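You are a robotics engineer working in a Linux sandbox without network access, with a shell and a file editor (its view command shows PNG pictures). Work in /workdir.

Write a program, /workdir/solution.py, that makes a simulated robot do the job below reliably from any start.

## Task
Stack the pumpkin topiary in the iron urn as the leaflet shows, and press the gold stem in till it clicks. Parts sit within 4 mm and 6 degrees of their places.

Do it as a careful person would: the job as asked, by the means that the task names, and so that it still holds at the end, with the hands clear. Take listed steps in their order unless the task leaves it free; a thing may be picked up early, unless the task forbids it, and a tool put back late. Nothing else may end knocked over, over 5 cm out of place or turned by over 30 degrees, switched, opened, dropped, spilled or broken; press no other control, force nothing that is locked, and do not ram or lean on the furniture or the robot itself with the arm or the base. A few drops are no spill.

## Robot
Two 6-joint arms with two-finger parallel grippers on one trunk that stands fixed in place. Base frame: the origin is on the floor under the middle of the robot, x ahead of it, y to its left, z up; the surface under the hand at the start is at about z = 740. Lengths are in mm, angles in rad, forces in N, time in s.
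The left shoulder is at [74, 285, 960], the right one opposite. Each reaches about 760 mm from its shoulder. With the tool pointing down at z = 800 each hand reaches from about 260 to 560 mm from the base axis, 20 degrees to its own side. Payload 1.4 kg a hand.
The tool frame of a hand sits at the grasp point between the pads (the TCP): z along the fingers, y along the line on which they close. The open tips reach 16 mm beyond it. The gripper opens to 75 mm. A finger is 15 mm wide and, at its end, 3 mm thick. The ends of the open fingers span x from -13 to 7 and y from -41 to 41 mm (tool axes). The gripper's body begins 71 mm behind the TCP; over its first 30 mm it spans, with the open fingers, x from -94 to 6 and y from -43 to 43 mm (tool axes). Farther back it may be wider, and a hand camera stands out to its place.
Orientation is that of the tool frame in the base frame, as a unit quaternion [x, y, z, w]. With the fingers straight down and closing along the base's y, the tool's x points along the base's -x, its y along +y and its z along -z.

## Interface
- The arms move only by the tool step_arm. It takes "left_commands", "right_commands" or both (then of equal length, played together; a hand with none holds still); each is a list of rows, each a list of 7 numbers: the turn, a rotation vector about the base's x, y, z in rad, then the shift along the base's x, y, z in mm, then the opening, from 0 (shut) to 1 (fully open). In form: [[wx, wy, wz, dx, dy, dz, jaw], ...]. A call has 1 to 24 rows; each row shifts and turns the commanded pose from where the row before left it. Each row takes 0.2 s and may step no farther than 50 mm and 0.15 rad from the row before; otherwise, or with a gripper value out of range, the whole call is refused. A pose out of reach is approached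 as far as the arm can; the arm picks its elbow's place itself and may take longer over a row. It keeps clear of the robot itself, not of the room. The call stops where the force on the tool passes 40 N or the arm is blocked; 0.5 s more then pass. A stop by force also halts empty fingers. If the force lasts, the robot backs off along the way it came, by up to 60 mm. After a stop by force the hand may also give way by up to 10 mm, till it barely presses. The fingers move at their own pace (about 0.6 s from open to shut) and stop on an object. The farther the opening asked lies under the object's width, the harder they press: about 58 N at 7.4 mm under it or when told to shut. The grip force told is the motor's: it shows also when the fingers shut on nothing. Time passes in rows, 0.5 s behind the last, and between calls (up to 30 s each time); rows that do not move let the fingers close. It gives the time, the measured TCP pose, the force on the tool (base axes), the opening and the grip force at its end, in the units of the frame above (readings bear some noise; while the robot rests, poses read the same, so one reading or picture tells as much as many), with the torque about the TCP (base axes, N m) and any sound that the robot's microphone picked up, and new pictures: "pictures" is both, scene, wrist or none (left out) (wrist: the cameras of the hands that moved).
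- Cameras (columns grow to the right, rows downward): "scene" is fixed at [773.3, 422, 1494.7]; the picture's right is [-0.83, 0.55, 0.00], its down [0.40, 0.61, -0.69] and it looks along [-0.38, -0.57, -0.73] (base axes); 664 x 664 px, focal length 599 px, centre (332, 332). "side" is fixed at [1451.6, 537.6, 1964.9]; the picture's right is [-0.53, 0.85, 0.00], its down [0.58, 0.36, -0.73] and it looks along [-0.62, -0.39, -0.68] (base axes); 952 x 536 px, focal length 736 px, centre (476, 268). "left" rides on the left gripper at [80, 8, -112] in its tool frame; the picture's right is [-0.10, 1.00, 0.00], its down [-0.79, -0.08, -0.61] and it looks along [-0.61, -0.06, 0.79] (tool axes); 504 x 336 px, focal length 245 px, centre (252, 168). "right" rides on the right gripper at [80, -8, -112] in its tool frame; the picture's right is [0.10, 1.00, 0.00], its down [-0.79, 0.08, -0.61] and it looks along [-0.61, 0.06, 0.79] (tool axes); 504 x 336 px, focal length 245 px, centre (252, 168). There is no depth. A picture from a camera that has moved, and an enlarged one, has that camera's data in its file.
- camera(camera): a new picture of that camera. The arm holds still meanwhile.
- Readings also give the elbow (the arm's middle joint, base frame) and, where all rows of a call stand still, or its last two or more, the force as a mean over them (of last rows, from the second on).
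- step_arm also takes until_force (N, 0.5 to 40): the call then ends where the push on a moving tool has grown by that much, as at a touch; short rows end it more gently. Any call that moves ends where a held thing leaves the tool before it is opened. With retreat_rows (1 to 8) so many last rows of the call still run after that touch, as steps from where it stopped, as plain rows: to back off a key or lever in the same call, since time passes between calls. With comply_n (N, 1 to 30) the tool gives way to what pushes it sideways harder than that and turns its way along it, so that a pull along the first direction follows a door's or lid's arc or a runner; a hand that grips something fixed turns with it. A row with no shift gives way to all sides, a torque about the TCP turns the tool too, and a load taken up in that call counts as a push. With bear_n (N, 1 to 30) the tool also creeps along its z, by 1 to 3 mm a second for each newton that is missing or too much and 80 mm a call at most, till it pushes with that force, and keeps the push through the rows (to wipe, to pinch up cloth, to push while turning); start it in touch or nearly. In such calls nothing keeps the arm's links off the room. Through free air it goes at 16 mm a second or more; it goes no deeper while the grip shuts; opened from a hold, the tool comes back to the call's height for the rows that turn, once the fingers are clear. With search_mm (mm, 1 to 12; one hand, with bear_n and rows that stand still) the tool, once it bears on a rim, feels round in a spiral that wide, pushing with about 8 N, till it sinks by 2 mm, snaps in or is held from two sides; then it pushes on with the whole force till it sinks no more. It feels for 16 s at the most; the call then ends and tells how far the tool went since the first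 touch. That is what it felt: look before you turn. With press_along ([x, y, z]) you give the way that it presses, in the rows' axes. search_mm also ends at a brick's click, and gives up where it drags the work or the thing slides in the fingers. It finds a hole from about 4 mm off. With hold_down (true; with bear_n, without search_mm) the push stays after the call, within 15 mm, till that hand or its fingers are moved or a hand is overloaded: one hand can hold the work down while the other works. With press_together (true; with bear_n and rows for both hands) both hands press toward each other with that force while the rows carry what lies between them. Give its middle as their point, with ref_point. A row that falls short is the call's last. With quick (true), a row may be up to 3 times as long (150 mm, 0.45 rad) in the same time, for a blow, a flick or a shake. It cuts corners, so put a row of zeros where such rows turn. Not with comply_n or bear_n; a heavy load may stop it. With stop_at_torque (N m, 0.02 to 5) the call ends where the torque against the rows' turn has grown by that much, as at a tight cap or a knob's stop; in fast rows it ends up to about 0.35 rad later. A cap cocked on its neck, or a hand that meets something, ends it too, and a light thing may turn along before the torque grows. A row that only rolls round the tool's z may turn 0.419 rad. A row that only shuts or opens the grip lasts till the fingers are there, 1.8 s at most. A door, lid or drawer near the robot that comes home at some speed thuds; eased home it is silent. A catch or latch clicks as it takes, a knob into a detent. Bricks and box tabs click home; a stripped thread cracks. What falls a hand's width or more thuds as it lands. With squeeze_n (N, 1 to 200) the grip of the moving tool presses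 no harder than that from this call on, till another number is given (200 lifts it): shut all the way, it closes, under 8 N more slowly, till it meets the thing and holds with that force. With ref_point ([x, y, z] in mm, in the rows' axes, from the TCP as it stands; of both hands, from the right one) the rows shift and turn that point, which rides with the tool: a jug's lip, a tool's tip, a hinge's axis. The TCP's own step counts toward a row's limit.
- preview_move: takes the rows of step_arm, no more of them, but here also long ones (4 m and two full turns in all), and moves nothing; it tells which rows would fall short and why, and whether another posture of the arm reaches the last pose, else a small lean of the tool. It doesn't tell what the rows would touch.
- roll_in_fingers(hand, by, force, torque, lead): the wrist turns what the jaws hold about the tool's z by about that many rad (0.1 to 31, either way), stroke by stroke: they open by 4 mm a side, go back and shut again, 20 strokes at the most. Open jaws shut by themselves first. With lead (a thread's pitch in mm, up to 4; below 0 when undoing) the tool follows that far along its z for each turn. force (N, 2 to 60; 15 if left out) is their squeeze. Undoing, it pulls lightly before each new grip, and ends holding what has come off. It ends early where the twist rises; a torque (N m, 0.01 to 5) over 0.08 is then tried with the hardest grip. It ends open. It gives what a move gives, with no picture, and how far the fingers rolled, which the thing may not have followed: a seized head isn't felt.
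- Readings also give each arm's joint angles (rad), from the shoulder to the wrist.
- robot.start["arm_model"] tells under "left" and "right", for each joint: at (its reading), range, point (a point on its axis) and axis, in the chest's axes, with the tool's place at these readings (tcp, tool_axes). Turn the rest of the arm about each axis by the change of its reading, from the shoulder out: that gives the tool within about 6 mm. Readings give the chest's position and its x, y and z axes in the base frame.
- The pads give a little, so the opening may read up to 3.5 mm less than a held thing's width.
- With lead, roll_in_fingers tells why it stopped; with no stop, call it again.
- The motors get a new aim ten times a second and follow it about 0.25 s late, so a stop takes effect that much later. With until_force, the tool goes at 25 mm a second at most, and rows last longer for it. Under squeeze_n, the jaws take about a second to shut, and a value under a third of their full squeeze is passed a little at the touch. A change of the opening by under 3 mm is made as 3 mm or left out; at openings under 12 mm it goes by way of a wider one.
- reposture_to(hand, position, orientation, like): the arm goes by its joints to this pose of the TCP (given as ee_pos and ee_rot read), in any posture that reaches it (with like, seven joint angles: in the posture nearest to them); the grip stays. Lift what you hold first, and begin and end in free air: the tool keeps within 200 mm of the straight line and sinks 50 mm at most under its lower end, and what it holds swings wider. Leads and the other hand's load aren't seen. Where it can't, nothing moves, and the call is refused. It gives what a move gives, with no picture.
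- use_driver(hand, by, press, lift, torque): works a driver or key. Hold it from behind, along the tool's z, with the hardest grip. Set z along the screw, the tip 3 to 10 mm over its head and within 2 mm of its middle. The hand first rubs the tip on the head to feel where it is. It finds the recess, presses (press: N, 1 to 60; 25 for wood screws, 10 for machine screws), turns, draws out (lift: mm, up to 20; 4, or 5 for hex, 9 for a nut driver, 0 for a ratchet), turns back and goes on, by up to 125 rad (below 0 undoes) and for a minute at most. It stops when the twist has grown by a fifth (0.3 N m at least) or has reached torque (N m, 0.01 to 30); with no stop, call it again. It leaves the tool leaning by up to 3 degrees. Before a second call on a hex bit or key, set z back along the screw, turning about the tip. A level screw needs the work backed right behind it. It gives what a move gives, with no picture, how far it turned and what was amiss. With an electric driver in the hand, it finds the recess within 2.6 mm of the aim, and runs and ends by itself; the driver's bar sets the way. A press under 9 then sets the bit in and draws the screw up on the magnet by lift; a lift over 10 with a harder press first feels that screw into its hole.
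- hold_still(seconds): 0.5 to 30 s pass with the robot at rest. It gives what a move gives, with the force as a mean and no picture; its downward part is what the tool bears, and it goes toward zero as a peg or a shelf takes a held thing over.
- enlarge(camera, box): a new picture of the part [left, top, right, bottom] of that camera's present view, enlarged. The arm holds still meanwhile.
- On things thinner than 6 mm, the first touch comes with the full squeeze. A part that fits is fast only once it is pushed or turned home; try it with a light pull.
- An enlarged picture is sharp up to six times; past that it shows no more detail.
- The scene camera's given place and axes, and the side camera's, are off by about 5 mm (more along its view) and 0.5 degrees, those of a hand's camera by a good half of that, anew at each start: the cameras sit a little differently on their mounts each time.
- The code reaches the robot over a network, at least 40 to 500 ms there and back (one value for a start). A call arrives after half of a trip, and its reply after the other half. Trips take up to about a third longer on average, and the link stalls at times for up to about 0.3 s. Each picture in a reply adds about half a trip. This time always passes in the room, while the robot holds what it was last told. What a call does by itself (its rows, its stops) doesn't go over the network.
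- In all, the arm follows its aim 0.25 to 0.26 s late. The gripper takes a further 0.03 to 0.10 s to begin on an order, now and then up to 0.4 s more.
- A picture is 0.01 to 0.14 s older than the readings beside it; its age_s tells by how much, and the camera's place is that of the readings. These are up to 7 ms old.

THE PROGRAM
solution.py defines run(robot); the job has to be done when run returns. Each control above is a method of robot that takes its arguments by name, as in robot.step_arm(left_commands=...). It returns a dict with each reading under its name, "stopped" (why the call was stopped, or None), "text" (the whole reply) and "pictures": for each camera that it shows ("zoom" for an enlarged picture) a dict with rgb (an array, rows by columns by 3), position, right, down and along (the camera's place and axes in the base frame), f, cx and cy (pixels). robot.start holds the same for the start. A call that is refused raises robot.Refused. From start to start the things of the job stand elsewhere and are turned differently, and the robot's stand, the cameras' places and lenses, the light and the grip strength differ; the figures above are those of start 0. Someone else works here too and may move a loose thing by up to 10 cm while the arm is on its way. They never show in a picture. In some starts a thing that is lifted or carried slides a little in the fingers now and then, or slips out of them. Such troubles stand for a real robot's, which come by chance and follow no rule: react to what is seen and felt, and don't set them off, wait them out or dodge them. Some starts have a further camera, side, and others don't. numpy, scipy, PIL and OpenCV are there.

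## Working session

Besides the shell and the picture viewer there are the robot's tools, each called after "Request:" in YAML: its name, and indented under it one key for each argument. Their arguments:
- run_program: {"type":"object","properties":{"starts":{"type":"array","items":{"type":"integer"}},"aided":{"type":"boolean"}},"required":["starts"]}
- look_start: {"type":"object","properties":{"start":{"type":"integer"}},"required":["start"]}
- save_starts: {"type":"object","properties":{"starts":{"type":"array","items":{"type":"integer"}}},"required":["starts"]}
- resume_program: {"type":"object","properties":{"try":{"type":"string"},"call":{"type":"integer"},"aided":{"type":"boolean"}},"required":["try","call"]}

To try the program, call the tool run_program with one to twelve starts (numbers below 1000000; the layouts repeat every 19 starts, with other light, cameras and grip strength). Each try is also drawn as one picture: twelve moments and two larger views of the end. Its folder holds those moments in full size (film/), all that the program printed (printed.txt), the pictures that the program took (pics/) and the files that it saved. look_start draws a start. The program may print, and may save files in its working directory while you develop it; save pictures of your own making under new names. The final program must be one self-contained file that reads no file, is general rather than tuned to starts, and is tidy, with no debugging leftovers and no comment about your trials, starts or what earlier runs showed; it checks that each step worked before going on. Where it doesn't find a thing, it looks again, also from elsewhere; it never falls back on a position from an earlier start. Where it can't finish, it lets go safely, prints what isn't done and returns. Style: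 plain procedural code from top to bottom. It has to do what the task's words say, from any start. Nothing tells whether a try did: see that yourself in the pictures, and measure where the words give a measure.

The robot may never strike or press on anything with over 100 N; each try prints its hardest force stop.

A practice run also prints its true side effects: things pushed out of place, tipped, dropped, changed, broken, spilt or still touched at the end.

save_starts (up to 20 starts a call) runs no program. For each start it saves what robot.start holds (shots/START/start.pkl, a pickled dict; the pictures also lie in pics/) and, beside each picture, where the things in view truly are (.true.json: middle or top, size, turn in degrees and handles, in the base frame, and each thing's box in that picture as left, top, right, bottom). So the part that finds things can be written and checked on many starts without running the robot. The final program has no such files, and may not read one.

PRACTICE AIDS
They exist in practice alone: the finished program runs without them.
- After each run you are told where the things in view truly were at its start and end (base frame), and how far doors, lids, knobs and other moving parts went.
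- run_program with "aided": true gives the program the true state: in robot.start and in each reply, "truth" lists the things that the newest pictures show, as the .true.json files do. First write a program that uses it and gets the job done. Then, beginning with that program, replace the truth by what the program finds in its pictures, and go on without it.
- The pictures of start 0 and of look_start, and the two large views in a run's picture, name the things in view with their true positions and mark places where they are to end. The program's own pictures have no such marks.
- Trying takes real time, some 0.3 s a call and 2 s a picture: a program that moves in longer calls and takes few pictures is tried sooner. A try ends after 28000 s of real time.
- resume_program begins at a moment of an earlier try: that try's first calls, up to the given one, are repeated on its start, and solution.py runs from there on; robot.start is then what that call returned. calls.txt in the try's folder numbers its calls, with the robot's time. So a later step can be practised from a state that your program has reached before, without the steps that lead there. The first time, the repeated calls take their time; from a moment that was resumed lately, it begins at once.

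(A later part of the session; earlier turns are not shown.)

```bash
cd /workdir && wc -l parts/* && cat parts/1_base* parts/2_shapes* parts/3_estimate*
```

```text
  130 parts/1_base.py
  149 parts/2_shapes.py
  185 parts/3_estimate.py
  306 parts/4_vision.py
   92 parts/5_find.py
  355 parts/6_plan.py
  145 parts/7_move.py
  378 parts/8_job.py
 1740 total
"""Stack the pumpkin topiary in its iron urn and press the gold stem in till it clicks.

The arms' readings are degrees off, so the program keeps one joint estimate (a Kalman filter)
of the arms' errors, the cameras' places and the parts' poses. It refines that estimate by
fitting the parts' outlines to its pictures, and plans each grasp and path against it.
Lengths are in mm, angles in rad, and a pose is a 4 x 4 matrix.
"""
import re

import cv2
import numpy as np
from numpy.linalg import inv, norm
from scipy.spatial import ConvexHull
from scipy.spatial.transform import Rotation

DEG = np.pi / 180
TABLE = 740.0
SIDE = {"left": 1.0, "right": -1.0}
OTHER = {"left": "right", "right": "left"}
X, Y, Z = 0, 1, 2


# ---------------------------------------------------------------- geometry

def pose(rotation, position):
    result = np.eye(4)
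    result[:3, :3], result[:3, 3] = rotation, position
    return result


def shift(x=0.0, y=0.0, z=0.0):
    """A pure shift; arrays give a stack of poses."""
    offset = np.stack(np.broadcast_arrays(x, y, z), -1)
    result = np.zeros(offset.shape[:-1] + (4, 4)) + np.eye(4)
    result[..., :3, 3] = offset
    return result


def spin(axis, angle):
    """A pure turn about X, Y or Z; an array gives a stack of poses."""
    result = np.zeros(np.shape(angle) + (4, 4)) + np.eye(4)
    i, j = (axis + 1) % 3, (axis + 2) % 3
    result[..., i, i] = result[..., j, j] = np.cos(angle)
    result[..., j, i], result[..., i, j] = np.sin(angle), -np.sin(angle)
    return result


def carry(frame, points):
    """Points given in a frame (or a stack of frames), seen from outside it."""
    return np.asarray(points) @ np.swapaxes(frame[..., :3, :3], -1, -2) + frame[..., None, :3, 3]


def nudged(start, step):
    """The pose shifted by step[:3] and turned about its own origin by step[3:]."""
    return pose(Rotation.from_rotvec(step[3:]).as_matrix() @ start[:3, :3], start[:3, 3] + step[:3])


def gap(start, end):
    """The step that nudges one pose onto another."""
    turn = Rotation.from_matrix(end[:3, :3] @ start[:3, :3].T).as_rotvec()
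    return np.r_[end[:3, 3] - start[:3, 3], turn]


def heading(frame):
    return np.arctan2(frame[1, 0], frame[0, 0])


def lean(frame):
    return np.arccos(np.clip(frame[..., 2, 2], -1, 1))


def crossing(vector):
    x, y, z = vector
    return np.array([[0, -z, y], [z, 0, -x], [-y, x, 0]])


def grid(*axes):
    """All combinations of the values, as one flat array for each axis."""
    return [values.ravel() for values in np.meshgrid(*axes, indexing="ij")]


# ---------------------------------------------------------------- the arms

DOWN = np.diag([-1.0, 1.0, -1.0, 1.0])
UPPER_ARM, FOREARM, FOREARM_RISE, WRIST = 264.0, 245.0, 60.0, 74.0
FLANGE = shift(-44, 0, -166.3) @ DOWN
JOINT_AXES = (Z, Y, Y, Y, X, Z)
JOINT_LOW = np.array([-2.0, -1.5, 0.36, -1.535, -1.4, -2.059])
JOINT_HIGH = np.array([2.0, 2.059, 3.0, 1.535, 1.4, 2.059])
JOINT_STIFFNESS = np.array([80, 80, 80, 10, 10, 10]) * 1000.0     # N mm per rad
FULL_OPENING = 75.0


def shoulder(hand):
    return shift(60, 300 * SIDE[hand], 960)


def link_frames(joints):
    """The frames of the six links and of the tool, from the shoulder."""
    mounts = (shift(), shift(20), shift(0, 0, UPPER_ARM) @ spin(Y, -np.pi / 2),
              shift(FOREARM, 0, FOREARM_RISE) @ spin(Y, -np.pi / 2), shift(0, 0, -WRIST), shift())
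    frames = [np.eye(4)]
    for i, (mount, axis) in enumerate(zip(mounts, JOINT_AXES)):
        frames.append(frames[-1] @ mount @ spin(axis, joints[..., i]))
    return np.stack(frames[1:] + [frames[-1] @ FLANGE], -3)


def solve_joints(tool):
    """The joint angles that put the tool at a pose given from the shoulder; NaN if too far."""
    wrist = tool @ inv(FLANGE)
    x, y, z = np.moveaxis(wrist[..., :3, 3], -1, 0)
    swing = np.arctan2(y, x)
    local = spin(Z, -swing) @ wrist
    pitch = np.arctan2(local[..., 0, 2], local[..., 2, 2])
    out, up = np.hypot(x, y) - 20 + WRIST * np.sin(pitch), z + WRIST * np.cos(pitch)
    fore = np.hypot(FOREARM, FOREARM_RISE)
    cosine = (out ** 2 + up ** 2 - UPPER_ARM ** 2 - fore ** 2) / (2 * UPPER_ARM * fore)
    bend = np.arccos(np.where(np.abs(cosine) <= 1, cosine, np.nan))
    lift = np.arctan2(out, up) - np.arctan2(fore * np.sin(bend), UPPER_ARM + fore * cosine)
    elbow = bend + np.arctan2(FOREARM_RISE, FOREARM)
    return np.stack([swing, lift, elbow, pitch + np.pi - lift - elbow,
                     -np.arcsin(np.clip(local[..., 1, 2], -1, 1)),
                     np.arctan2(local[..., 1, 0], local[..., 1, 1])], -1)


def spare(joints):
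    """How far the joints are from their nearest limit; below zero if out of reach."""
    return np.nan_to_num(np.minimum(joints - JOINT_LOW, JOINT_HIGH - joints).min(-1), nan=-1.0)


# ---------------------------------------------------------------- shapes

def skin(rings, creases=(), plain=(), painted=None):
    """A closed mesh over a stack of rings.

    Its outline is fitted to pictures, except on the plain bands; the creases are rings that
    show even inside the outline; the painted bands (all, if not told) have the thing's colour.
    """
    count, around = rings.shape[:2]
    band, step = grid(np.arange(count - 1), np.arange(around))
    a, b = band * around + step, band * around + (step + 1) % around
    faces = np.r_[np.c_[a, b, b + around], np.c_[a, b + around, a + around]]
    upper = len(a)
    edges = np.r_[np.c_[b, b + around, a, upper + b], np.c_[a, b + around, upper + a, a],
                  np.c_[a, b, a, upper + a - around]]
    used = ~np.isin(band, plain)
    crease = np.r_[np.zeros(2 * upper, bool), np.isin(band, creases)]
    keep = crease | np.r_[used, used, used & (band > 0) & ~np.isin(band - 1, plain)]
    paint = np.tile(used if painted is None else np.isin(band, painted), 3)
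    return {"points": rings.reshape(-1, 3), "faces": faces, "edges": edges[keep],
            "crease": crease[keep], "paint": paint[keep]}


def joined(*meshes):
    points = np.cumsum([0] + [len(mesh["points"]) for mesh in meshes])
    faces = np.cumsum([0] + [len(mesh["faces"]) for mesh in meshes])
    offsets = {"faces": points, "edges": np.c_[points, points, faces, faces]}
    return {key: np.concatenate([mesh[key] + offsets[key][i] if key in offsets else mesh[key]
                                 for i, mesh in enumerate(meshes)]) for key in meshes[0]}


def lathe(profile, around=48):
    """Rings of a round shape, from (radius, height) pairs."""
    radius, height = np.array(profile, float).T
    radius, angle = np.maximum(radius, 0.05), np.arange(around) * 2 * np.pi / around
    return np.stack([np.outer(radius, np.cos(angle)), np.outer(radius, np.sin(angle)),
                     np.outer(height, np.ones(around))], -1)


def slab(sections):
    """Rings of a closed shape, from rectangles given as (x0, x1, y0, y1, z)."""
    rings = np.array([[(x1, y1, z), (x0, y1, z), (x0, y0, z), (x1, y0, z)]
                      for x0, x1, y0, y1, z in sections], float)
    first, last = (0.99 * ring.mean(0) + 0.01 * ring for ring in (rings[0], rings[-1]))
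    return np.r_[[first], rings, [last]]


def block(half_x, half_y, bottom, top):
    return slab([(-half_x, half_x, -half_y, half_y, z) for z in (bottom, top)])


def urn_mesh():
    bowl = [(0, 12), (33, 12), (33, 16), (16, 28), (16, 40), (34, 55), (42, 72), (43, 89.5),
            (49.8, 89.5), (49.8, 92.6), (44, 92.6), (44, 92), (41.6, 92), (40.6, 93.5), (36, 95.9),
            (22, 97.2), (6, 97.8), (5.05, 96.8), (5.05, 80), (0, 80)]
    return joined(skin(lathe(bowl, 60), creases=[12, 17], plain=[*range(7), 10, 11, 17, 18],
                       painted=range(12, 16)),
                  skin(block(41.7, 41.7, 0, 14.6), painted=()))


def collar_mesh(radius):
    hub = [(5.6, 0), (18.2, 0), (18.2, 12), (16.5, 14), (5.9, 14), (5.6, 13.2), (5.6, 0)]
    half = np.array([(1, 0), (0.752, 0.126), (0.745, 0.22), (0.471, 0.135), (0.576, 0.309),
                     (0.531, 0.386), (0.3, 0.347), (0, 0.15)]) * (radius - 15) + (15, 0)
    rim = np.c_[np.r_[half[:0:-1] * (1, -1), half], np.full(15, 2.55)]
    core = 0.99 * np.array([0.3 * radius + 10.5, 0, 2.55]) + 0.01 * rim
    pieces = [skin(lathe(hub, 36), creases=[5], plain=[0, 5], painted=())]
    for angle in np.arange(6) * 60 * DEG:
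        leaf = skin(carry(spin(Z, angle), [core - (0, 0, 0.3), rim, core + (0, 0, 0.3)]))
        ends = leaf["edges"][:, :2]
        outer = ((ends >= 17) & (ends <= 27)).all(1)
        pieces.append({**leaf, **{key: leaf[key][outer] for key in ("edges", "crease", "paint")}})
    return joined(*pieces)


def pumpkin_mesh(radius, height, hole):
    side = np.array([(0.3, 0), (0.556, 0.02), (0.674, 0.059), (0.777, 0.117), (0.865, 0.191),
                     (0.934, 0.28), (0.981, 0.387), (1, 0.5), (0.987, 0.604), (0.947, 0.698),
                     (0.885, 0.783), (0.801, 0.86), (0.688, 0.927), (0.558, 0.977), (0.426, 1),
                     (0.305, 1)]) * (radius, height)
    bore = [(hole, height - 0.7), (hole - 0.5, height - 2), (hole - 0.5, height - 12)]
    rings = lathe(np.r_[[(0, 1)], side, bore, [(0, height - 12)]], 60)
    rings[1:17, :, :2] *= 1 - np.tile([0, 0.013, 0.042, 0.089, 0.042, 0.013], 10)[:, None]
    return skin(rings, creases=[17], plain=[17, 18, 19])


def stem_mesh():
    """The stem from its round sections as (x, z, radius, slant); z = 0 lies under its flange."""
    sections = [(0, -10.9, 0, 0), (0, -10.9, 2.45, 0), (0, -10.15, 3.2, 0), (0, 0, 3.2, 0),
                (0, 0, 9.7, 0), (0, 2.2, 9.7, 0), (0, 2.3, 8.6, 0), (0, 7, 6.6, 0),
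                (0.2, 13, 5.75, 0.14), (1.1, 20, 5.65, 0.3), (3.5, 27, 5.35, 0.51),
                (6.55, 30.9, 5.3, 0.65), (6.55, 30.9, 0, 0.65)]
    return skin(np.array([carry(shift(x, 0, z) @ spin(Y, slant), lathe([(radius, 0)], 20)[0])
                          for x, z, radius, slant in sections]))


FINGER_SECTIONS = np.array([(-94, 6.6, 2.8, 27, -62), (-50.3, 6.6, 1.9, 18, -38),
                            (-28.9, 6.6, 1, 7.2, -12.4), (-6.8, 6.6, 0, 2.4, 14),
                            (-4.6, 5.6, 0.4, 2.3, 15.5)])


def fingers_mesh(opening):
    """Both fingers in the tool frame; only their tapered ends are fitted."""
    x0, x1, inner, outer, z = FINGER_SECTIONS.T
    inner, outer = inner + opening / 2, outer + opening / 2
    return joined(*[skin(slab(np.c_[x0, x1, y0, y1, z]), plain=[0, 1])
                    for y0, y1 in ((inner, outer), (-outer, -inner))])


LEAFLET_FACE = spin(X, -27 * DEG)
MESHES = {
    "urn": urn_mesh(),
    "red collar": collar_mesh(59.0),
    "yellow collar": collar_mesh(53.1),
    "brown collar": collar_mesh(46.7),
    "orange pumpkin": pumpkin_mesh(32.5, 52, 5.3),
    "white pumpkin": pumpkin_mesh(28.0, 46, 5.3),
    "green pumpkin": pumpkin_mesh(23.4, 40, 3.8),
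    "dowel holder": skin(block(79.7, 24.8, 0, 21.6)),
    "stem rest": skin(lathe([(4, 0), (20, 0), (20, 15.7), (4, 15.7), (4, 0)]), [3], [3]),
    "gold stem": stem_mesh(),
    "leaflet": skin(carry(LEAFLET_FACE, block(210, 1, 0, 297))),
}
DOWELS = ("first dowel", "second dowel", "third dowel")
for dowel in DOWELS:
    MESHES[dowel] = skin(lathe([(0, 0), (3.3, 0), (4.9, 1.6), (4.9, 45.4), (3.3, 47), (0, 47)], 24))


def arm_balls(hand, opening):
    """Balls that cover an arm, as rows of (link, x, y, z, radius); link 6 is the tool."""
    finger = [(-3.5, 1.4, 13.5, 1.8), (5, 1.4, 13.5, 1.8), (-15, 2.7, 0, 3), (-5, 2.7, 2, 3),
              (4, 2.7, 0, 3), (-27, 4.3, -14, 4.5), (-12, 4.3, -14, 4.5), (3, 4.3, -14, 4.5),
              (-41, 8, -32, 9), (-20, 8, -32, 9), (0, 8, -32, 9), (-60, 14, -56, 16),
              (-33, 14, -56, 16), (-6, 14, -56, 16), (-82, 14, -66, 17)]
    balls = [(6, x, side * (y + opening / 2), z, r) for x, y, z, r in finger for side in (1, -1)]
    balls += [(6, x, y, -82, 22) for x in (-76, -44, -12) for y in (-28, 0, 28)]
    balls += [(6, x, 6 * SIDE[hand], -126, 12) for x in (10, 35, 60)]
    balls += [(6, 88, 9 * SIDE[hand], -122, 15), (6, -47, 0, -115, 40), (6, -44, 0, -145, 36),
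              (6, -44, 0, -175, 42), (3, 0, 0, 0, 50), (3, 0, 0, -37, 45), (3, 45, 0, -74, 45)]
    balls += [(2, x, 0, 60, 42) for x in (20, 75, 130, 185)]
    balls += [(2, 0, 0, 0, 50)] + [(1, 0, 0, z, 45) for z in (66, 132, 198)]
    return np.array(balls)


GRIPPER_BODY = skin(slab([(-94, 6, -44, 44, z) for z in (-95, -66)]))
PLATFORM, PLATFORM_HALF = shift(40, 0, 840), (120, 430, 30)
PLATFORM_MESH = skin(block(120, 430, -30, 30))


# ---------------------------------------------------------------- the joint estimate

THINGS = tuple(MESHES)
CAMERAS = ("scene", "side", "left", "right")
TOOL = {hand: hand + " tool" for hand in SIDE}
UNKNOWNS = THINGS + CAMERAS + tuple(f"{hand} {part}" for hand in SIDE
                                    for part in ("base", "joints", "sag", "tool"))
SLOT = {name: slice(6 * i, 6 * i + 6) for i, name in enumerate(UNKNOWNS)}

now = {}        # the robot and its latest readings
lenses = {}     # camera -> the focal length, centre and size of its whole picture
poses = {}      # frame -> its pose in its parent; things that are not found yet have none
parents = {}    # frame -> the frame that carries it, or None for the room
errors = {}     # an arm's joint offsets, and how much its joints sag under weight
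covariance = np.zeros((6 * len(UNKNOWNS),) * 2)


def doubt(across, along, tilt, turn):
    """Standard deviations of a pose: mm across and along z, degrees of tilt and of turn."""
    return np.array([across, across, along, tilt * DEG, tilt * DEG, turn * DEG])


TOOL_PLAY = doubt(0.55, 0.55, 0.2, 0.2)


def loosen(name, deviations):
    covariance[SLOT[name], SLOT[name]] += np.diag(np.square(deviations))


def assume(name, local, parent, deviations):
    """Start a frame's estimate afresh."""
    poses[name], parents[name] = local, parent
    covariance[SLOT[name]] = covariance[:, SLOT[name]] = 0
    loosen(name, deviations)


def camera_pose(picture):
    u, _, v = np.linalg.svd(np.c_[picture["right"], picture["down"], picture["along"]])
    return pose(u @ v, picture["position"])


def read_pose(hand):
    return pose(Rotation.from_quat(now[hand + "_ee_rot"]).as_matrix(), now[hand + "_ee_pos"])


def read_joints(hand):
    """The joint angles as read; the tool's pose tells them with more digits than the list."""
    listed = np.array(now[hand + "_joint angles"])[[0, 1, 3, 4, 5, 6]] - (0, 0, 0, 0, np.pi / 2, 0)
    listed *= (-SIDE[hand], 1, 1, 1, SIDE[hand], SIDE[hand])
    solved = solve_joints(inv(shoulder(hand)) @ read_pose(hand))
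    return solved if np.abs(solved - listed).max() < 0.03 else listed


def begin(robot):
    for table in (now, lenses, poses, parents, errors):
        table.clear()
    covariance[:] = 0
    now.update(robot.start, robot=robot, clicked=False, failed={})
    now.update({hand + " jaw": FULL_OPENING for hand in SIDE})
    for camera, picture in robot.start["pictures"].items():
        lenses[camera] = {"f": picture["f"], "centre": np.array([picture["cx"], picture["cy"]]),
                          "size": np.array(picture["rgb"].shape[1::-1])}
        if camera in SIDE:
            mount = inv(read_pose(camera)) @ camera_pose(picture)
            assume(camera, mount, TOOL[camera], doubt(3, 3.5, 0.35, 0.35))
        else:
            assume(camera, camera_pose(picture), None, doubt(6, 7, 0.5, 0.5))
    for hand in SIDE:
        assume(hand + " base", shoulder(hand), None, doubt(8, 8, 1.0, 0.5))
        assume(TOOL[hand], np.eye(4), hand + " base", TOOL_PLAY)
        errors[hand + " joints"], errors[hand + " sag"] = np.zeros(6), np.zeros(6)
        loosen(hand + " joints", np.array([1.2, 1.5, 1.5, 3, 2.5, 4.5]) * DEG)
        loosen(hand + " sag", np.array([0, 0.5, 0.5, 1, 1, 0]) * DEG)


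def take_readings(reply):
    """Note a reply. What is known of a tool's play fades as the tool moves on."""
    before = {hand: read_pose(hand) for hand in SIDE}
    now.update(reply)
    now["clicked"] |= bool(re.search("heard:.*(snap|click)", reply["text"]))
    for hand, tool in TOOL.items():
        step = gap(before[hand], read_pose(hand))
        moved = norm(step[:3]) + 250 * norm(step[3:])
        if moved > 1:
            kept = np.exp(-moved / 200) * 0.97
            poses[tool] = nudged(np.eye(4), kept * gap(np.eye(4), poses[tool]))
            covariance[SLOT[tool]] *= kept
            covariance[:, SLOT[tool]] *= kept
            loosen(tool, TOOL_PLAY * np.sqrt(1 - kept ** 2))
    return reply


def joint_axes(links):
    return np.stack([links[..., i, :3, axis] for i, axis in enumerate(JOINT_AXES)], -2)


def levers(joints):
    """The lever of the gripper's weight about each joint, in units of 300 mm."""
    links = link_frames(joints)
    arms = carry(links[..., 6, :, :], [(-44, 0, -100)]) - links[..., :6, :3, 3]
    return np.cross(arms, joint_axes(links))[..., 2] / 300


def joint_error(hand, joints):
    return errors[hand + " joints"] + errors[hand + " sag"] * levers(joints)


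def true_links(hand, joints):
    return poses[hand + " base"] @ link_frames(joints + joint_error(hand, joints))


def joints_for(hand, tool):
    """The joint readings at which the tool truly stands at this pose."""
    true = solve_joints(inv(poses[hand + " base"]) @ tool @ inv(poses[TOOL[hand]]))
    return true - joint_error(hand, true - errors[hand + " joints"])


def twist_of(parent, frame):
    """How a frame's six unknowns move it in the room, as a twist about the room's origin."""
    axes = parent[:3, :3]
    return np.block([[axes, crossing(frame[:3, 3]) @ axes], [np.zeros((3, 3)), axes]])


def locate(name):
    """A frame's pose in the room, and its twist for a change of each unknown."""
    if name is None:
        return np.eye(4), np.zeros((6, len(covariance)))
    parent, twists = locate(parents[name])
    if name in TOOL.values():
        hand = name.split()[0]
        joints = read_joints(hand)
        links = true_links(hand, joints)
        axes, parent = joint_axes(links), links[6]
        twists[:, SLOT[hand + " joints"]] = np.c_[np.cross(links[:6, :3, 3], axes), axes].T
        twists[:, SLOT[hand + " sag"]] = twists[:, SLOT[hand + " joints"]] * levers(joints)
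    frame = parent @ poses[name]
    twists[:, SLOT[name]] = twist_of(parent, frame)
    return frame, twists


def where(name):
    return locate(name)[0]


def relative(name, reference):
    """A frame's pose in another one, and the nudge it gets from a change of each unknown."""
    (frame, twists), (base, base_twists) = locate(name), locate(reference)
    return inv(base) @ frame, inv(twist_of(base, frame)) @ (twists - base_twists)


def hand_over(name, parent):
    """From now on the thing moves with another parent; it stays where it is."""
    poses[name], nudges = relative(name, parent)
    parents[name] = parent
    covariance[SLOT[name]] = nudges @ covariance
    covariance[:, SLOT[name]] = covariance @ nudges.T


def absorb(name, reference, seen, weight, pull, noise):
    """Take in a measured relative pose, given by its fit's normal equations at `seen`."""
    applied = np.zeros(len(covariance))
    for _ in range(3):
        expected, nudges = relative(name, reference)
        spread = covariance @ nudges.T
        soften = inv(np.eye(6) + weight @ (nudges @ spread + noise))
        total = spread @ soften @ (weight @ (gap(expected, seen) + nudges @ applied) + pull)
        for frame in poses:
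            poses[frame] = nudged(poses[frame], (total - applied)[SLOT[frame]])
        for key in errors:
            errors[key] += (total - applied)[SLOT[key]]
        applied = total
    learned = spread @ soften @ weight @ spread.T
    covariance[:] -= (learned + learned.T) / 2


def found():
    return [name for name in THINGS if name in poses and parents[name] in (None, *poses)]


def balls_at(hand, joints, balls):
    """The centres of an arm's balls in the room, for one posture or a stack of them."""
    frames = true_links(hand, joints)[..., balls[:, 0].astype(int), :, :]
    return (frames[..., :3, :3] @ balls[:, 1:4, None])[..., 0] + frames[..., :3, 3]
```

```bash
cd /workdir && cat parts/6_plan*
```

```text
# ---------------------------------------------------------------- room to move

FINGER_BALLS = 30
random = np.random.default_rng(0)


def extent(name):
    """A thing's greatest radius, and the heights of its foot and its top."""
    points = MESHES[name]["points"]
    return norm(points[:, :2], axis=1).max(), points[:, 2].min(), points[:, 2].max()


def prism(frame, bottom, top, radius=0.0, half_x=0.0, half_y=0.0):
    """An upright box with rounded sides: a cylinder, or a plain box."""
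    return inv(frame @ shift(0, 0, (bottom + top) / 2)), (half_x, half_y, (top - bottom) / 2, radius)


def bulk(name):
    frame, (radius, foot, top) = where(name), extent(name)
    if name == "leaflet":
        return [prism(frame @ LEAFLET_FACE, -5, 310, 10, 210, 0),
                prism(frame @ shift(0, 135, 0), 0, 140, 10, 210, 65)]
    return {"urn": [prism(frame, 0, top, 50), prism(frame, 0, 15, 0, 42, 42)],
            "collar": [prism(frame, 0, 2.8, radius), prism(frame, 0, top, 18.2)],
            "pumpkin": [prism(frame, 0, top, 0.8 * radius), prism(frame, 0, 0.85 * top, radius)],
            "holder": [prism(frame, 0, top, 0, 80, 25)],
            "stem": [prism(frame @ shift(2, 0, 0), foot, top, 10, 2)],
            }.get(kind(name), [prism(frame, foot, top, radius)])


def distances(points, prisms):
    """How far each point is from the nearest of the prisms."""
    points = points.astype(np.float32)
    nearest = np.full(points.shape[:-1], 999, np.float32)
    for frame, (half_x, half_y, half_z, radius) in prisms:
        x, y, z = np.moveaxis(np.abs(carry(frame.astype(np.float32), points)), -1, 0)
        out = np.hypot(np.maximum(x - half_x, 0), np.maximum(y - half_y, 0)) - radius
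        nearest = np.minimum(nearest, np.hypot(np.maximum(out, 0), np.maximum(z - half_z, 0)))
    return nearest


def held(hand):
    return next((name for name in found() if parents[name] == TOOL[hand]), None)


def obstacles(*ignored):
    """What an arm has to avoid, as prisms and as balls (x, y, z, radius): the things alone."""
    return [piece for name in found() if name not in ignored for piece in bulk(name)], np.zeros((0, 4))


def claim(hand, joints):
    """The balls that an arm claims in one or more postures."""
    balls = arm_balls(hand, FULL_OPENING)
    balls = balls[(balls[:, 4] > 10) | (balls[:, 3] > 10)]
    centres = balls_at(hand, joints, balls).reshape(-1, 3)
    return np.c_[centres, np.resize(balls[:, 4] + 20, len(centres))]


def surroundings(hand, ignored=None, ahead=()):
    """The things and the other arm, where it is and in the postures that it has ahead."""
    postures = np.array([read_joints(OTHER[hand]), *ahead])
    return obstacles(ignored, held(hand))[0], claim(OTHER[hand], postures)


def load_balls(hand):
    """Balls that cover what the hand holds."""
    name = held(hand)
    if name is None:
        return np.zeros((0, 5))
    radius, foot, top = extent(name)
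    if kind(name) == "collar":
        angle = np.arange(12) * 30 * DEG
        centres, size = np.c_[np.cos(angle), np.sin(angle), 0 * angle] * (radius - 6) + (0, 0, 3), 6
    elif kind(name) == "pumpkin":
        centres, size = [(0, 0, top / 2)], radius
    else:
        size = min(radius, 10)
        centres = [(0, 0, z) for z in np.linspace(foot + size / 2, top - size / 2, 4)]
    return np.array([(6, *centre, size) for centre in carry(poses[name], centres)])


def clearances(hand, joints, balls, around):
    """For a stack of postures: each ball's centre, and its room to all but the table."""
    prisms, others, sizes = around[0], around[1][:, :3], around[1][:, 3]
    centres, outer = balls_at(hand, joints, balls), balls[:, 0] >= 3
    room = distances(centres, prisms)
    squares = (centres ** 2).sum(-1)[..., None] + (others ** 2).sum(-1) - 2 * centres @ others.T
    room = np.minimum(room, (np.sqrt(np.abs(squares)) - sizes).min(-1, initial=999))
    # The robot keeps clear of itself by its readings, so both those and the true pose count.
    stand = [prism(PLATFORM, -30, 30, 0, 120, 430), prism(shift(-40), 870, 1600, 35)]
    column = [prism(shoulder(hand), -90, 40, 48)]
    links = shoulder(hand) @ link_frames(joints)
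    frames = links[:, balls[:, 0].astype(int)]
    as_read = (frames[..., :3, :3] @ balls[:, 1:4, None])[..., 0] + frames[..., :3, 3]
    as_true = carry(shoulder(hand) @ inv(poses[hand + " base"]), centres)
    for points in (as_read, as_true):
        room = np.minimum(room, distances(points, stand) - 2)
        upper_arm = distances(carry(inv(links[:, 1]), points), [prism(shift(), 0, UPPER_ARM, 40)])
        own = np.minimum(distances(points, column), upper_arm)
        room = np.where(outer, np.minimum(room, own), room)
    return centres, room - balls[:, 4]


def find_path(hand, goal, direct):
    """Postures from the present one to the goal with room between them, or None."""
    start, around = read_joints(hand), surroundings(hand)
    balls = np.r_[arm_balls(hand, now[hand + "_opening"]), load_balls(hand)]

    def room_at(joints):
        centres, room = clearances(hand, joints, balls, around)
        return centres, np.minimum(room, centres[..., 2] - balls[:, 4] - TABLE)

    ends, end_room = room_at(np.array([start, goal]))

    def roomy(joints):
        """Near the two ends the arm may be about as close to things as it is there."""
        centres, room = room_at(joints)
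        away = norm(centres - ends[:, None], axis=-1)
        allowed = np.minimum(0.8 * end_room[:, None], 15) - 2 + 0.08 * away
        return (room > np.minimum(allowed.min(0), 22)).all(1)

    def length(a, b):
        return np.abs(b - a) @ (450, 450, 350, 200, 170, 110)

    def free(a, b):
        return roomy(np.linspace(a, b, int(length(a, b) / 22) + 2)).all()

    if direct and free(start, goal):
        return [start, goal]
    vias = start + random.beta(0.5, 0.5, (1500, 1)) * (goal - start)
    vias += random.normal((0, -0.2, 0, 0, 0, 0), 0.4, (1500, 6)) * random.uniform(0.15, 1.3, (1500, 1))
    vias = vias[spare(vias) > 0.03]
    vias = vias[roomy(vias)][:300]
    trees = [[start]], [[goal]]
    vias = vias[np.argsort(length(start, vias) + length(vias, goal))]
    for count, via in enumerate(np.r_[vias[:180:3], vias]):
        joins = []
        for tree in trees:
            near = tree[:1] + sorted(tree[1:], key=lambda path: length(path[-1], via))[:2 * (count > 60)]
            joins.append(next((path + [via] for path in near if free(path[-1], via)), None))
            tree += [joins[-1]] * bool(joins[-1])
        if all(joins):
            path, short = joins[0] + joins[1][-2::-1], [0]
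            while short[-1] < len(path) - 1:
                last, skips = short[-1], range(len(path) - 1, short[-1] + 1, -1)
                short.append(next((i for i in skips if i - last < len(path) - 1
                                   and free(path[last], path[i])), last + 1))
            return [path[i] for i in short]
    return None


def strain(joints):
    """The cost of a posture: near a joint's limit, swung aside, stretched or with a bent wrist."""
    margins = np.minimum(joints - JOINT_LOW, JOINT_HIGH - joints)
    cost = (np.clip(1 - margins / 0.35, 0, None) ** 2).sum(-1)
    cost += joints ** 2 @ (0.15, 0, 0, 0, 0.3, 0.1) + 0.4 * np.minimum(joints[..., 2] - 1.3, 0) ** 2
    return np.where(spare(joints) > 0.03, cost, np.inf)


def cheapest(costs, count):
    return np.argsort(costs)[:min(count, np.isfinite(costs).sum())]


def viewpoints(hand, target, keep_off, ahead):
    """High postures on the arm's own side, best first, from which its camera sees the target."""
    spots = random.uniform((170, 60, 980), (520, 650, 1280), (5000, 3)) * (1, SIDE[hand], 1)
    ray = target - spots
    frames = (shift(*spots.T) @ spin(Z, np.arctan2(ray[:, 1], ray[:, 0]))
              @ spin(Y, np.arctan2(norm(ray[:, :2], axis=1), ray[:, 2]))
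              @ spin(Z, np.pi / 2 + random.uniform(-1.2, 1.2, len(ray))) @ spin(X, -19 * DEG))
    joints = joints_for(hand, frames @ inv(poses[hand]))
    balls = np.r_[arm_balls(hand, FULL_OPENING), load_balls(hand)]
    aside = np.minimum(-SIDE[hand] * ray[:, 1] - 300, SIDE[hand] * spots[:, 1] - 260)
    costs = strain(joints) + norm(ray, axis=1) / 400 + spots[:, 2] / 500 + np.maximum(-aside, 0) / 100
    joints = joints[cheapest(costs, 900)]
    if len(joints):
        centres, room = clearances(hand, joints, balls, surroundings(hand, None, ahead))
        apart = norm(centres[..., :2] - target[:2], axis=-1) - balls[:, 4]
        joints = joints[(room.min(1) > 36) & (apart.min(1) > keep_off)
                        & ((centres[..., 2] - balls[:, 4]).min(1) > TABLE + 130)]
    return joints


# ---------------------------------------------------------------- choosing grasps

def grip_width(name):
    return {"dowel": 9.8, "collar": 36.0, "stem": 13.0}.get(kind(name), 2 * extent(name)[0])


def open_width(name):
    return min(FULL_OPENING, grip_width(name) + (12 if kind(name) == "stem" else 18))


def hover_height(name):
    return 0.5 * extent(name)[2] + 33 if kind(name) == "pumpkin" else 40.0


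def grasps(hand, name):
    """Tool poses in the thing's frame that pinch it across its axis, each with a cost."""
    slopes, cants, depths = np.arange(-60, 95, 4), [0], [10.0]
    if kind(name) == "pumpkin":
        slopes, cants, depths = np.arange(-60, 95, 6), [-26, -14, 0, 14, 26], [5.0]
    elif kind(name) != "collar":
        slopes, depths = np.arange(-150, 155, 5), [8.5, 11, 13.5]
    rises = [-10.5, 0, 4] if kind(name) == "stem" else [0]
    azimuth, slope, cant, depth, rise = grid(np.arange(0, 360, 9) * DEG, slopes * DEG,
                                             np.array(cants) * DEG, depths, rises)
    height = {"dowel": 32.0, "stem": 12.5 + rise, "pumpkin": extent(name)[2] / 2 + 1,
              "collar": 4.4 + 5.5 * np.cos(slope) + 6 * np.abs(np.sin(slope))}[kind(name)]
    tools = (shift(0, 0, height) @ spin(Z, azimuth) @ spin(X, cant) @ spin(Y, -slope) @ DOWN
             @ shift(-0.5, 0, -depth))
    liked = 70 * DEG if kind(name) == "stem" else 27 * DEG
    costs = (slope - liked) ** 2 + 12 * cant ** 2 + 0.15 * (depth - depths[0])
    if kind(name) == "stem":
        # Either the pads keep clear of the flange or, just to move the stem, they take it by that.
        pad = np.linspace([(6.6, 0, 15), (0, 0, 15), (-6.8, 0, 14)],
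                          [(6.6, 0, -12), (-11, 0, -12), (-29, 0, -12)], 10).reshape(-1, 3)
        room = distances(carry(tools, pad), [prism(shift(), -11, 3.5, 9.7)]).min(1)
        by_neck = np.where(room > 0.5, 0.05 * rise + 2 * np.clip(1 - room / 2.5, 0, 1) ** 2, np.inf)
        costs += np.where(rise < 0, 5, by_neck)
    for grasp in now["failed"].get((hand, name), ()):
        costs += 0.5 * np.exp(-((tools - grasp)[:, :3, :3] ** 2).sum((1, 2)) / 0.4)
    return tools, costs


def way_out(tools, height):
    """Where open fingers withdraw to: up, and back along the tool."""
    return shift(0, 0, 0.6 * height) @ tools @ shift(0, 0, -0.6 * height)


def pick_stations(name, tools):
    return [tools, shift(0, 0, hover_height(name) / 2) @ tools,
            shift(0, 0, hover_height(name)) @ tools]


def place_stations(name, tools, entry):
    return [tools, shift(0, 0, entry + 14) @ tools, way_out(tools, hover_height(name))]


def station_costs(hand, name, stations, around=None):
    """The cost of bringing the hand to each row of stations; room counts if `around` is given."""
    cost, postures = np.zeros(len(stations[0])), []
    closing = np.abs(stations[0][:, 2, 1])
    cost[(closing > 0.45) | (stations[0][:, 2, 2] > 0.4)] = np.inf
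    if kind(name) in ("dowel", "stem"):
        cost += 25 * closing ** 2
    for tools in stations:
        usable = np.isfinite(cost)
        postures.append(np.zeros((len(cost), 6)))
        postures[-1][usable] = joints_for(hand, tools[usable])
        cost[usable] += strain(postures[-1][usable]) / len(stations)
    for joints in postures if around else ():
        usable = np.isfinite(cost)
        if usable.any():
            balls = arm_balls(hand, open_width(name))
            centres, room = clearances(hand, joints[usable], balls, around)
            over_table = centres[..., 2] - balls[:, 4] - TABLE
            # A fingertip that touches the table at first rises again as the fingers shut.
            over_table[:, :FINGER_BALLS] += 4 * closing[usable, None]
            wide = np.minimum(room, over_table)[:, FINGER_BALLS:].min(1)
            fine = room[:, :FINGER_BALLS].min(1)
            tight = np.clip(1 - wide / 25, 0, 1) ** 2 + np.clip(1 - fine / 6, 0, 1) ** 2
            blocked = np.minimum(room, over_table).min(1) < 0.4
            cost[usable] += np.where(blocked, np.inf, tight)
    return cost


def placing_costs(hand, name, tools, seats, entry, around):
    """For each grasp: the cost of putting the thing at the best of the seats, and that seat."""
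    frames, penalties = seats
    rough = [station_costs(hand, name, place_stations(name, frame @ tools, entry)) for frame in frames]
    tried = np.argsort(rough + penalties[:, None], 0)[:max(1, 2000 // len(tools))]
    stations = place_stations(name, (frames[tried] @ tools).reshape(-1, 4, 4), entry)
    costs = station_costs(hand, name, stations, around).reshape(tried.shape) + penalties[tried]
    return costs.min(0), frames[tried[costs.argmin(0), np.arange(len(tools))]]


def picking_costs(hand, name, start, tools, costs, around, count):
    """The grasps' costs with that of the pick added; only the likeliest are checked for room."""
    rough = costs + station_costs(hand, name, pick_stations(name, start @ tools))
    usable, total = cheapest(rough, count), np.full(len(costs), np.inf)
    if len(usable):
        stations = pick_stations(name, start @ tools[usable])
        total[usable] = costs[usable] + station_costs(hand, name, stations, around)
    return total


def seats_at(name, frame, lax=False):
    """The poses that the leaflet allows at a place, and if lax slightly worse ones; with costs."""
    yaws = np.arange(0, 359 * DEG, SYMMETRY[kind(name)] or 20 * DEG)
    exact = frame @ spin(Z, yaws)
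    if not lax:
        return exact, np.zeros(len(exact))
    yaw, toward = grid(yaws, np.arange(0, 360, 45) * DEG)
    tilted = frame @ spin(Z, toward) @ spin(Y, 3 * DEG) @ spin(Z, yaw - toward)
    turned = frame @ spin(Z, np.arange(7, 360, 15) * DEG)
    return np.r_[exact, tilted, turned], np.repeat([0, 2, 6], [len(exact), len(tilted), len(turned)])


def free_spots(name, count):
    """Poses at which the thing could rest on a free part of the table, among the others."""
    spots = random.uniform(now["area"].min_bound, now["area"].max_bound, (30 * count, 2))
    inside = (np.c_[spots, np.ones(len(spots))] @ now["area"].equations.T < 0).all(1)
    spots = np.c_[spots, np.full(len(spots), TABLE + 10)][inside]
    others = [piece for other in found() if other != name for piece in bulk(other)]
    spots = spots[distances(spots, others) > max(extent(name)[0], 25) + 20][:count]
    rests = np.array([attitude for attitude, _ in attitudes(name)])
    return (shift(spots[:, 0], spots[:, 1], TABLE) @ spin(Z, random.uniform(0, 2 * np.pi, len(spots)))
            @ rests[random.integers(len(rests), size=len(spots))])


def best_transfer(name, seats, entry):
    """The best single grasp that takes the thing to a seat, as (cost, hand, grasp, None)."""
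    plans, around = [(np.inf, None, None, None)], obstacles(name)
    for hand in SIDE:
        tools, costs = grasps(hand, name)
        picking = picking_costs(hand, name, where(name), tools, costs, around, 1500)
        usable = cheapest(picking, 900)
        if len(usable):
            total = picking[usable] + placing_costs(hand, name, tools[usable], seats, entry, around)[0]
            plans.append((total.min(), hand, tools[usable[total.argmin()]], None))
    return min(plans, key=lambda plan: plan[0])


def best_detour(name, seats, entry):
    """The best way to lay the thing down for a better grasp, as (cost, hand, grasp, spot)."""
    spots, around = free_spots(name, 200), obstacles(name)
    onward, plans = np.full(len(spots), np.inf), [(np.inf, None, None, None)]
    for hand in SIDE:
        tools, costs = grasps(hand, name)
        costs = costs + placing_costs(hand, name, tools, seats, entry, around)[0]
        tools, costs = tools[np.isfinite(costs)], costs[np.isfinite(costs)]
        for i, spot in enumerate(spots):
            onward[i] = picking_costs(hand, name, spot, tools, costs, around, 40).min(initial=onward[i])
    for hand in SIDE:
        tools, costs = grasps(hand, name)
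        picking = picking_costs(hand, name, where(name), tools, 0.3 * costs, around, 1500)
        usable = cheapest(picking, 150)
        for i in cheapest(onward, 80 if len(usable) else 0):
            there = (spots[i:i + 1], np.zeros(1))
            total = picking[usable] + placing_costs(hand, name, tools[usable], there, 16, around)[0]
            cost = onward[i] + total.min() / 2 + 0.8
            plans.append((cost, hand, tools[usable[total.argmin()]], spots[i]))
    return min(plans, key=lambda plan: plan[0])


def best_plan(name, place, entry):
    """The next move that brings the thing toward its place; if there is none, at infinite cost."""
    plans = []
    for planner, lax, enough in ((best_transfer, False, 2.5), (best_detour, False, 4),
                                 (best_transfer, True, 9), (best_detour, True, np.inf)):
        plans.append(planner(name, seats_at(name, place, lax), entry))
        if min(plan[0] for plan in plans) < enough:
            break
    return min(plans, key=lambda plan: plan[0])
```

```bash
cd /workdir && cat parts/7_move*
```

```text
# ---------------------------------------------------------------- moving

STILL = np.zeros(6)


def send(hand, steps, pace=48.0, **options):
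    """Move the commanded pose by these steps; False if the arm was stopped or fell short."""
    if not np.isfinite(steps).all():
        return False
    rows = []
    for step in steps:
        count = int(max(norm(step[:3]) / pace, norm(step[3:]) / min(0.145, pace / 180))) + 1
        row = np.r_[step[3:] / count, step[:3] / count, now[hand + " jaw"] / FULL_OPENING]
        rows += [row.tolist()] * count
    for first in range(0, len(rows), 24):
        commands = {hand + "_commands": rows[first:first + 24]}
        reply = take_readings(now["robot"].step_arm(**commands, **options))
        if reply["stopped"] or "out of reach" in reply["text"]:
            return False
    return True


def set_jaw(hand, opening, **options):
    if abs(opening - now[hand + " jaw"]) > 1 or options:
        now[hand + " jaw"] = opening
        send(hand, [STILL] * 4, **options)


def travel(hand, goal):
    """Bring the arm to a posture along a free path, starting and stopping gently."""
    for direct in (True, False, False):
        path = find_path(hand, goal, direct)
        if path is None:
            continue
        tools = [read_pose(hand)]
        for start, end in zip(path, path[1:]):
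            probe = link_frames(np.linspace(start, end, 9))[:, 6]
            steps = np.array([gap(a, b) for a, b in zip(probe, probe[1:])])
            rows = 8 * np.maximum(norm(steps[:, :3], axis=1) / 26, norm(steps[:, 3:], axis=1) / 0.09)
            share = (1 - np.cos(np.linspace(0, np.pi, int(rows.max()) + 3)[1:, None])) / 2
            tools += list(shoulder(hand) @ link_frames(start + share * (end - start))[:, 6])
        if send(hand, [gap(a, b) for a, b in zip(tools, tools[1:])] + [STILL]):
            return True
        if now["stopped"]:
            break
    return False


def step_to(hand, tool):
    """The step from the arm's reading to where the tool truly stands at this pose."""
    joints = joints_for(hand, tool)
    if not np.isfinite(joints).all():
        return np.full(6, np.nan)
    return gap(read_pose(hand), shoulder(hand) @ link_frames(joints)[6])


def overdone(hand, pushed, limit):
    """Whether the command is farther ahead of the tool than friction in the joints explains."""
    return norm(pushed[:3]) > (limit if norm(now[hand + "_ft_force"]) < 6 else 11)


def ease_off(hand, pushed):
    """Take back a push, all but what the joints' friction holds."""
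    if norm(pushed[:3]) > 9:
        send(hand, [-pushed * (1 - 3 / norm(pushed[:3]))], pace=8)


def reach(hand, tool, tolerance=0.7):
    """Move the tool straight to a pose nearby, and make up for friction and sag."""
    pushed = np.zeros(6)
    for count in range(10):
        step = step_to(hand, tool)
        if norm(step[:3] * (1, 1, 0.6)) < tolerance and norm(step[3:]) < tolerance * DEG:
            return True
        if count == 9 or (count and overdone(hand, pushed + step, 26)):
            break
        pushed += step * bool(count)
        if not send(hand, [step] if count else [step, STILL], pace=9):
            return False
    if pushed[:3] @ step[:3] > 0.7 * norm(pushed[:3]):
        ease_off(hand, pushed)
    return norm(step[:3]) < 2 + tolerance


def holding(hand):
    """Whether the fingers stand apart by about the width of what they took."""
    name = held(hand)
    return name is not None and 0.6 * grip_width(name) < now[hand + "_opening"] < grip_width(name) + 7


def tool_for(name, frame, height=0.0):
    """Where the tool has to be for the thing that it holds to stand this high over a pose."""
    return shift(0, 0, height) @ frame @ inv(poses[name])


def height_over(name, seat):
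    return where(name)[Z, 3] - seat[Z, 3]


def lower(hand, name, seat, entry):
    """Let a held thing down onto its seat, till it is there or rests on something."""
    pushed = np.zeros(6)
    for _ in range(40):
        height = height_over(name, seat)
        if height < 0.9 or overdone(hand, pushed, 17) or not holding(hand):
            break
        entered = height < entry - 3
        stride = np.clip(height - 0.3, 1.5, 5.0 if entered or height > entry + 7 else 2.0)
        aside = step_to(hand, tool_for(name, seat, height)) * (0.6 if entered else 1.0)
        step = aside + step_to(hand, shift(0, 0, -stride) @ where(TOOL[hand]))
        before = read_pose(hand)
        if not send(hand, [step / 2] * 2):
            return
        pushed += step - gap(before, read_pose(hand))
    ease_off(hand, pushed)


def press(hand, name, seat):
    """Push a held thing straight down, ever harder, till it clicks; then ease off.

    The joints are soft, so each is commanded past its reading by just what its load bends it.
    """
    joints = read_joints(hand)
    links = link_frames(joints)
    arms = carry(links[6], [poses[name][:3, 3]]) - links[:6, :3, 3]
    per_newton = -np.cross(joint_axes(links), arms)[:, Z] / JOINT_STIFFNESS
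    beyond, steps = np.zeros(6), []
    for _ in range(20):
        if now["clicked"] or now[hand + "_ft_force"][Z] > 30 or not holding(hand):
            break
        aim = joints_for(hand, tool_for(name, seat, height_over(name, seat)))
        before = link_frames(joints + beyond)[6]
        beyond += 1.5 * per_newton + 0.25 * np.nan_to_num(aim - read_joints(hand))
        steps.append(gap(before, link_frames(joints + beyond)[6]))
        if not send(hand, steps[-1:]):
            return
    while steps and send(hand, [-steps.pop()]):
        pass


def let_go(hand, name, parent):
    """Open the fingers and withdraw them from a thing, which now belongs to its parent."""
    hand_over(name, parent)
    set_jaw(hand, open_width(name))
    reach(hand, way_out(where(TOOL[hand]), hover_height(name)), 3)
```

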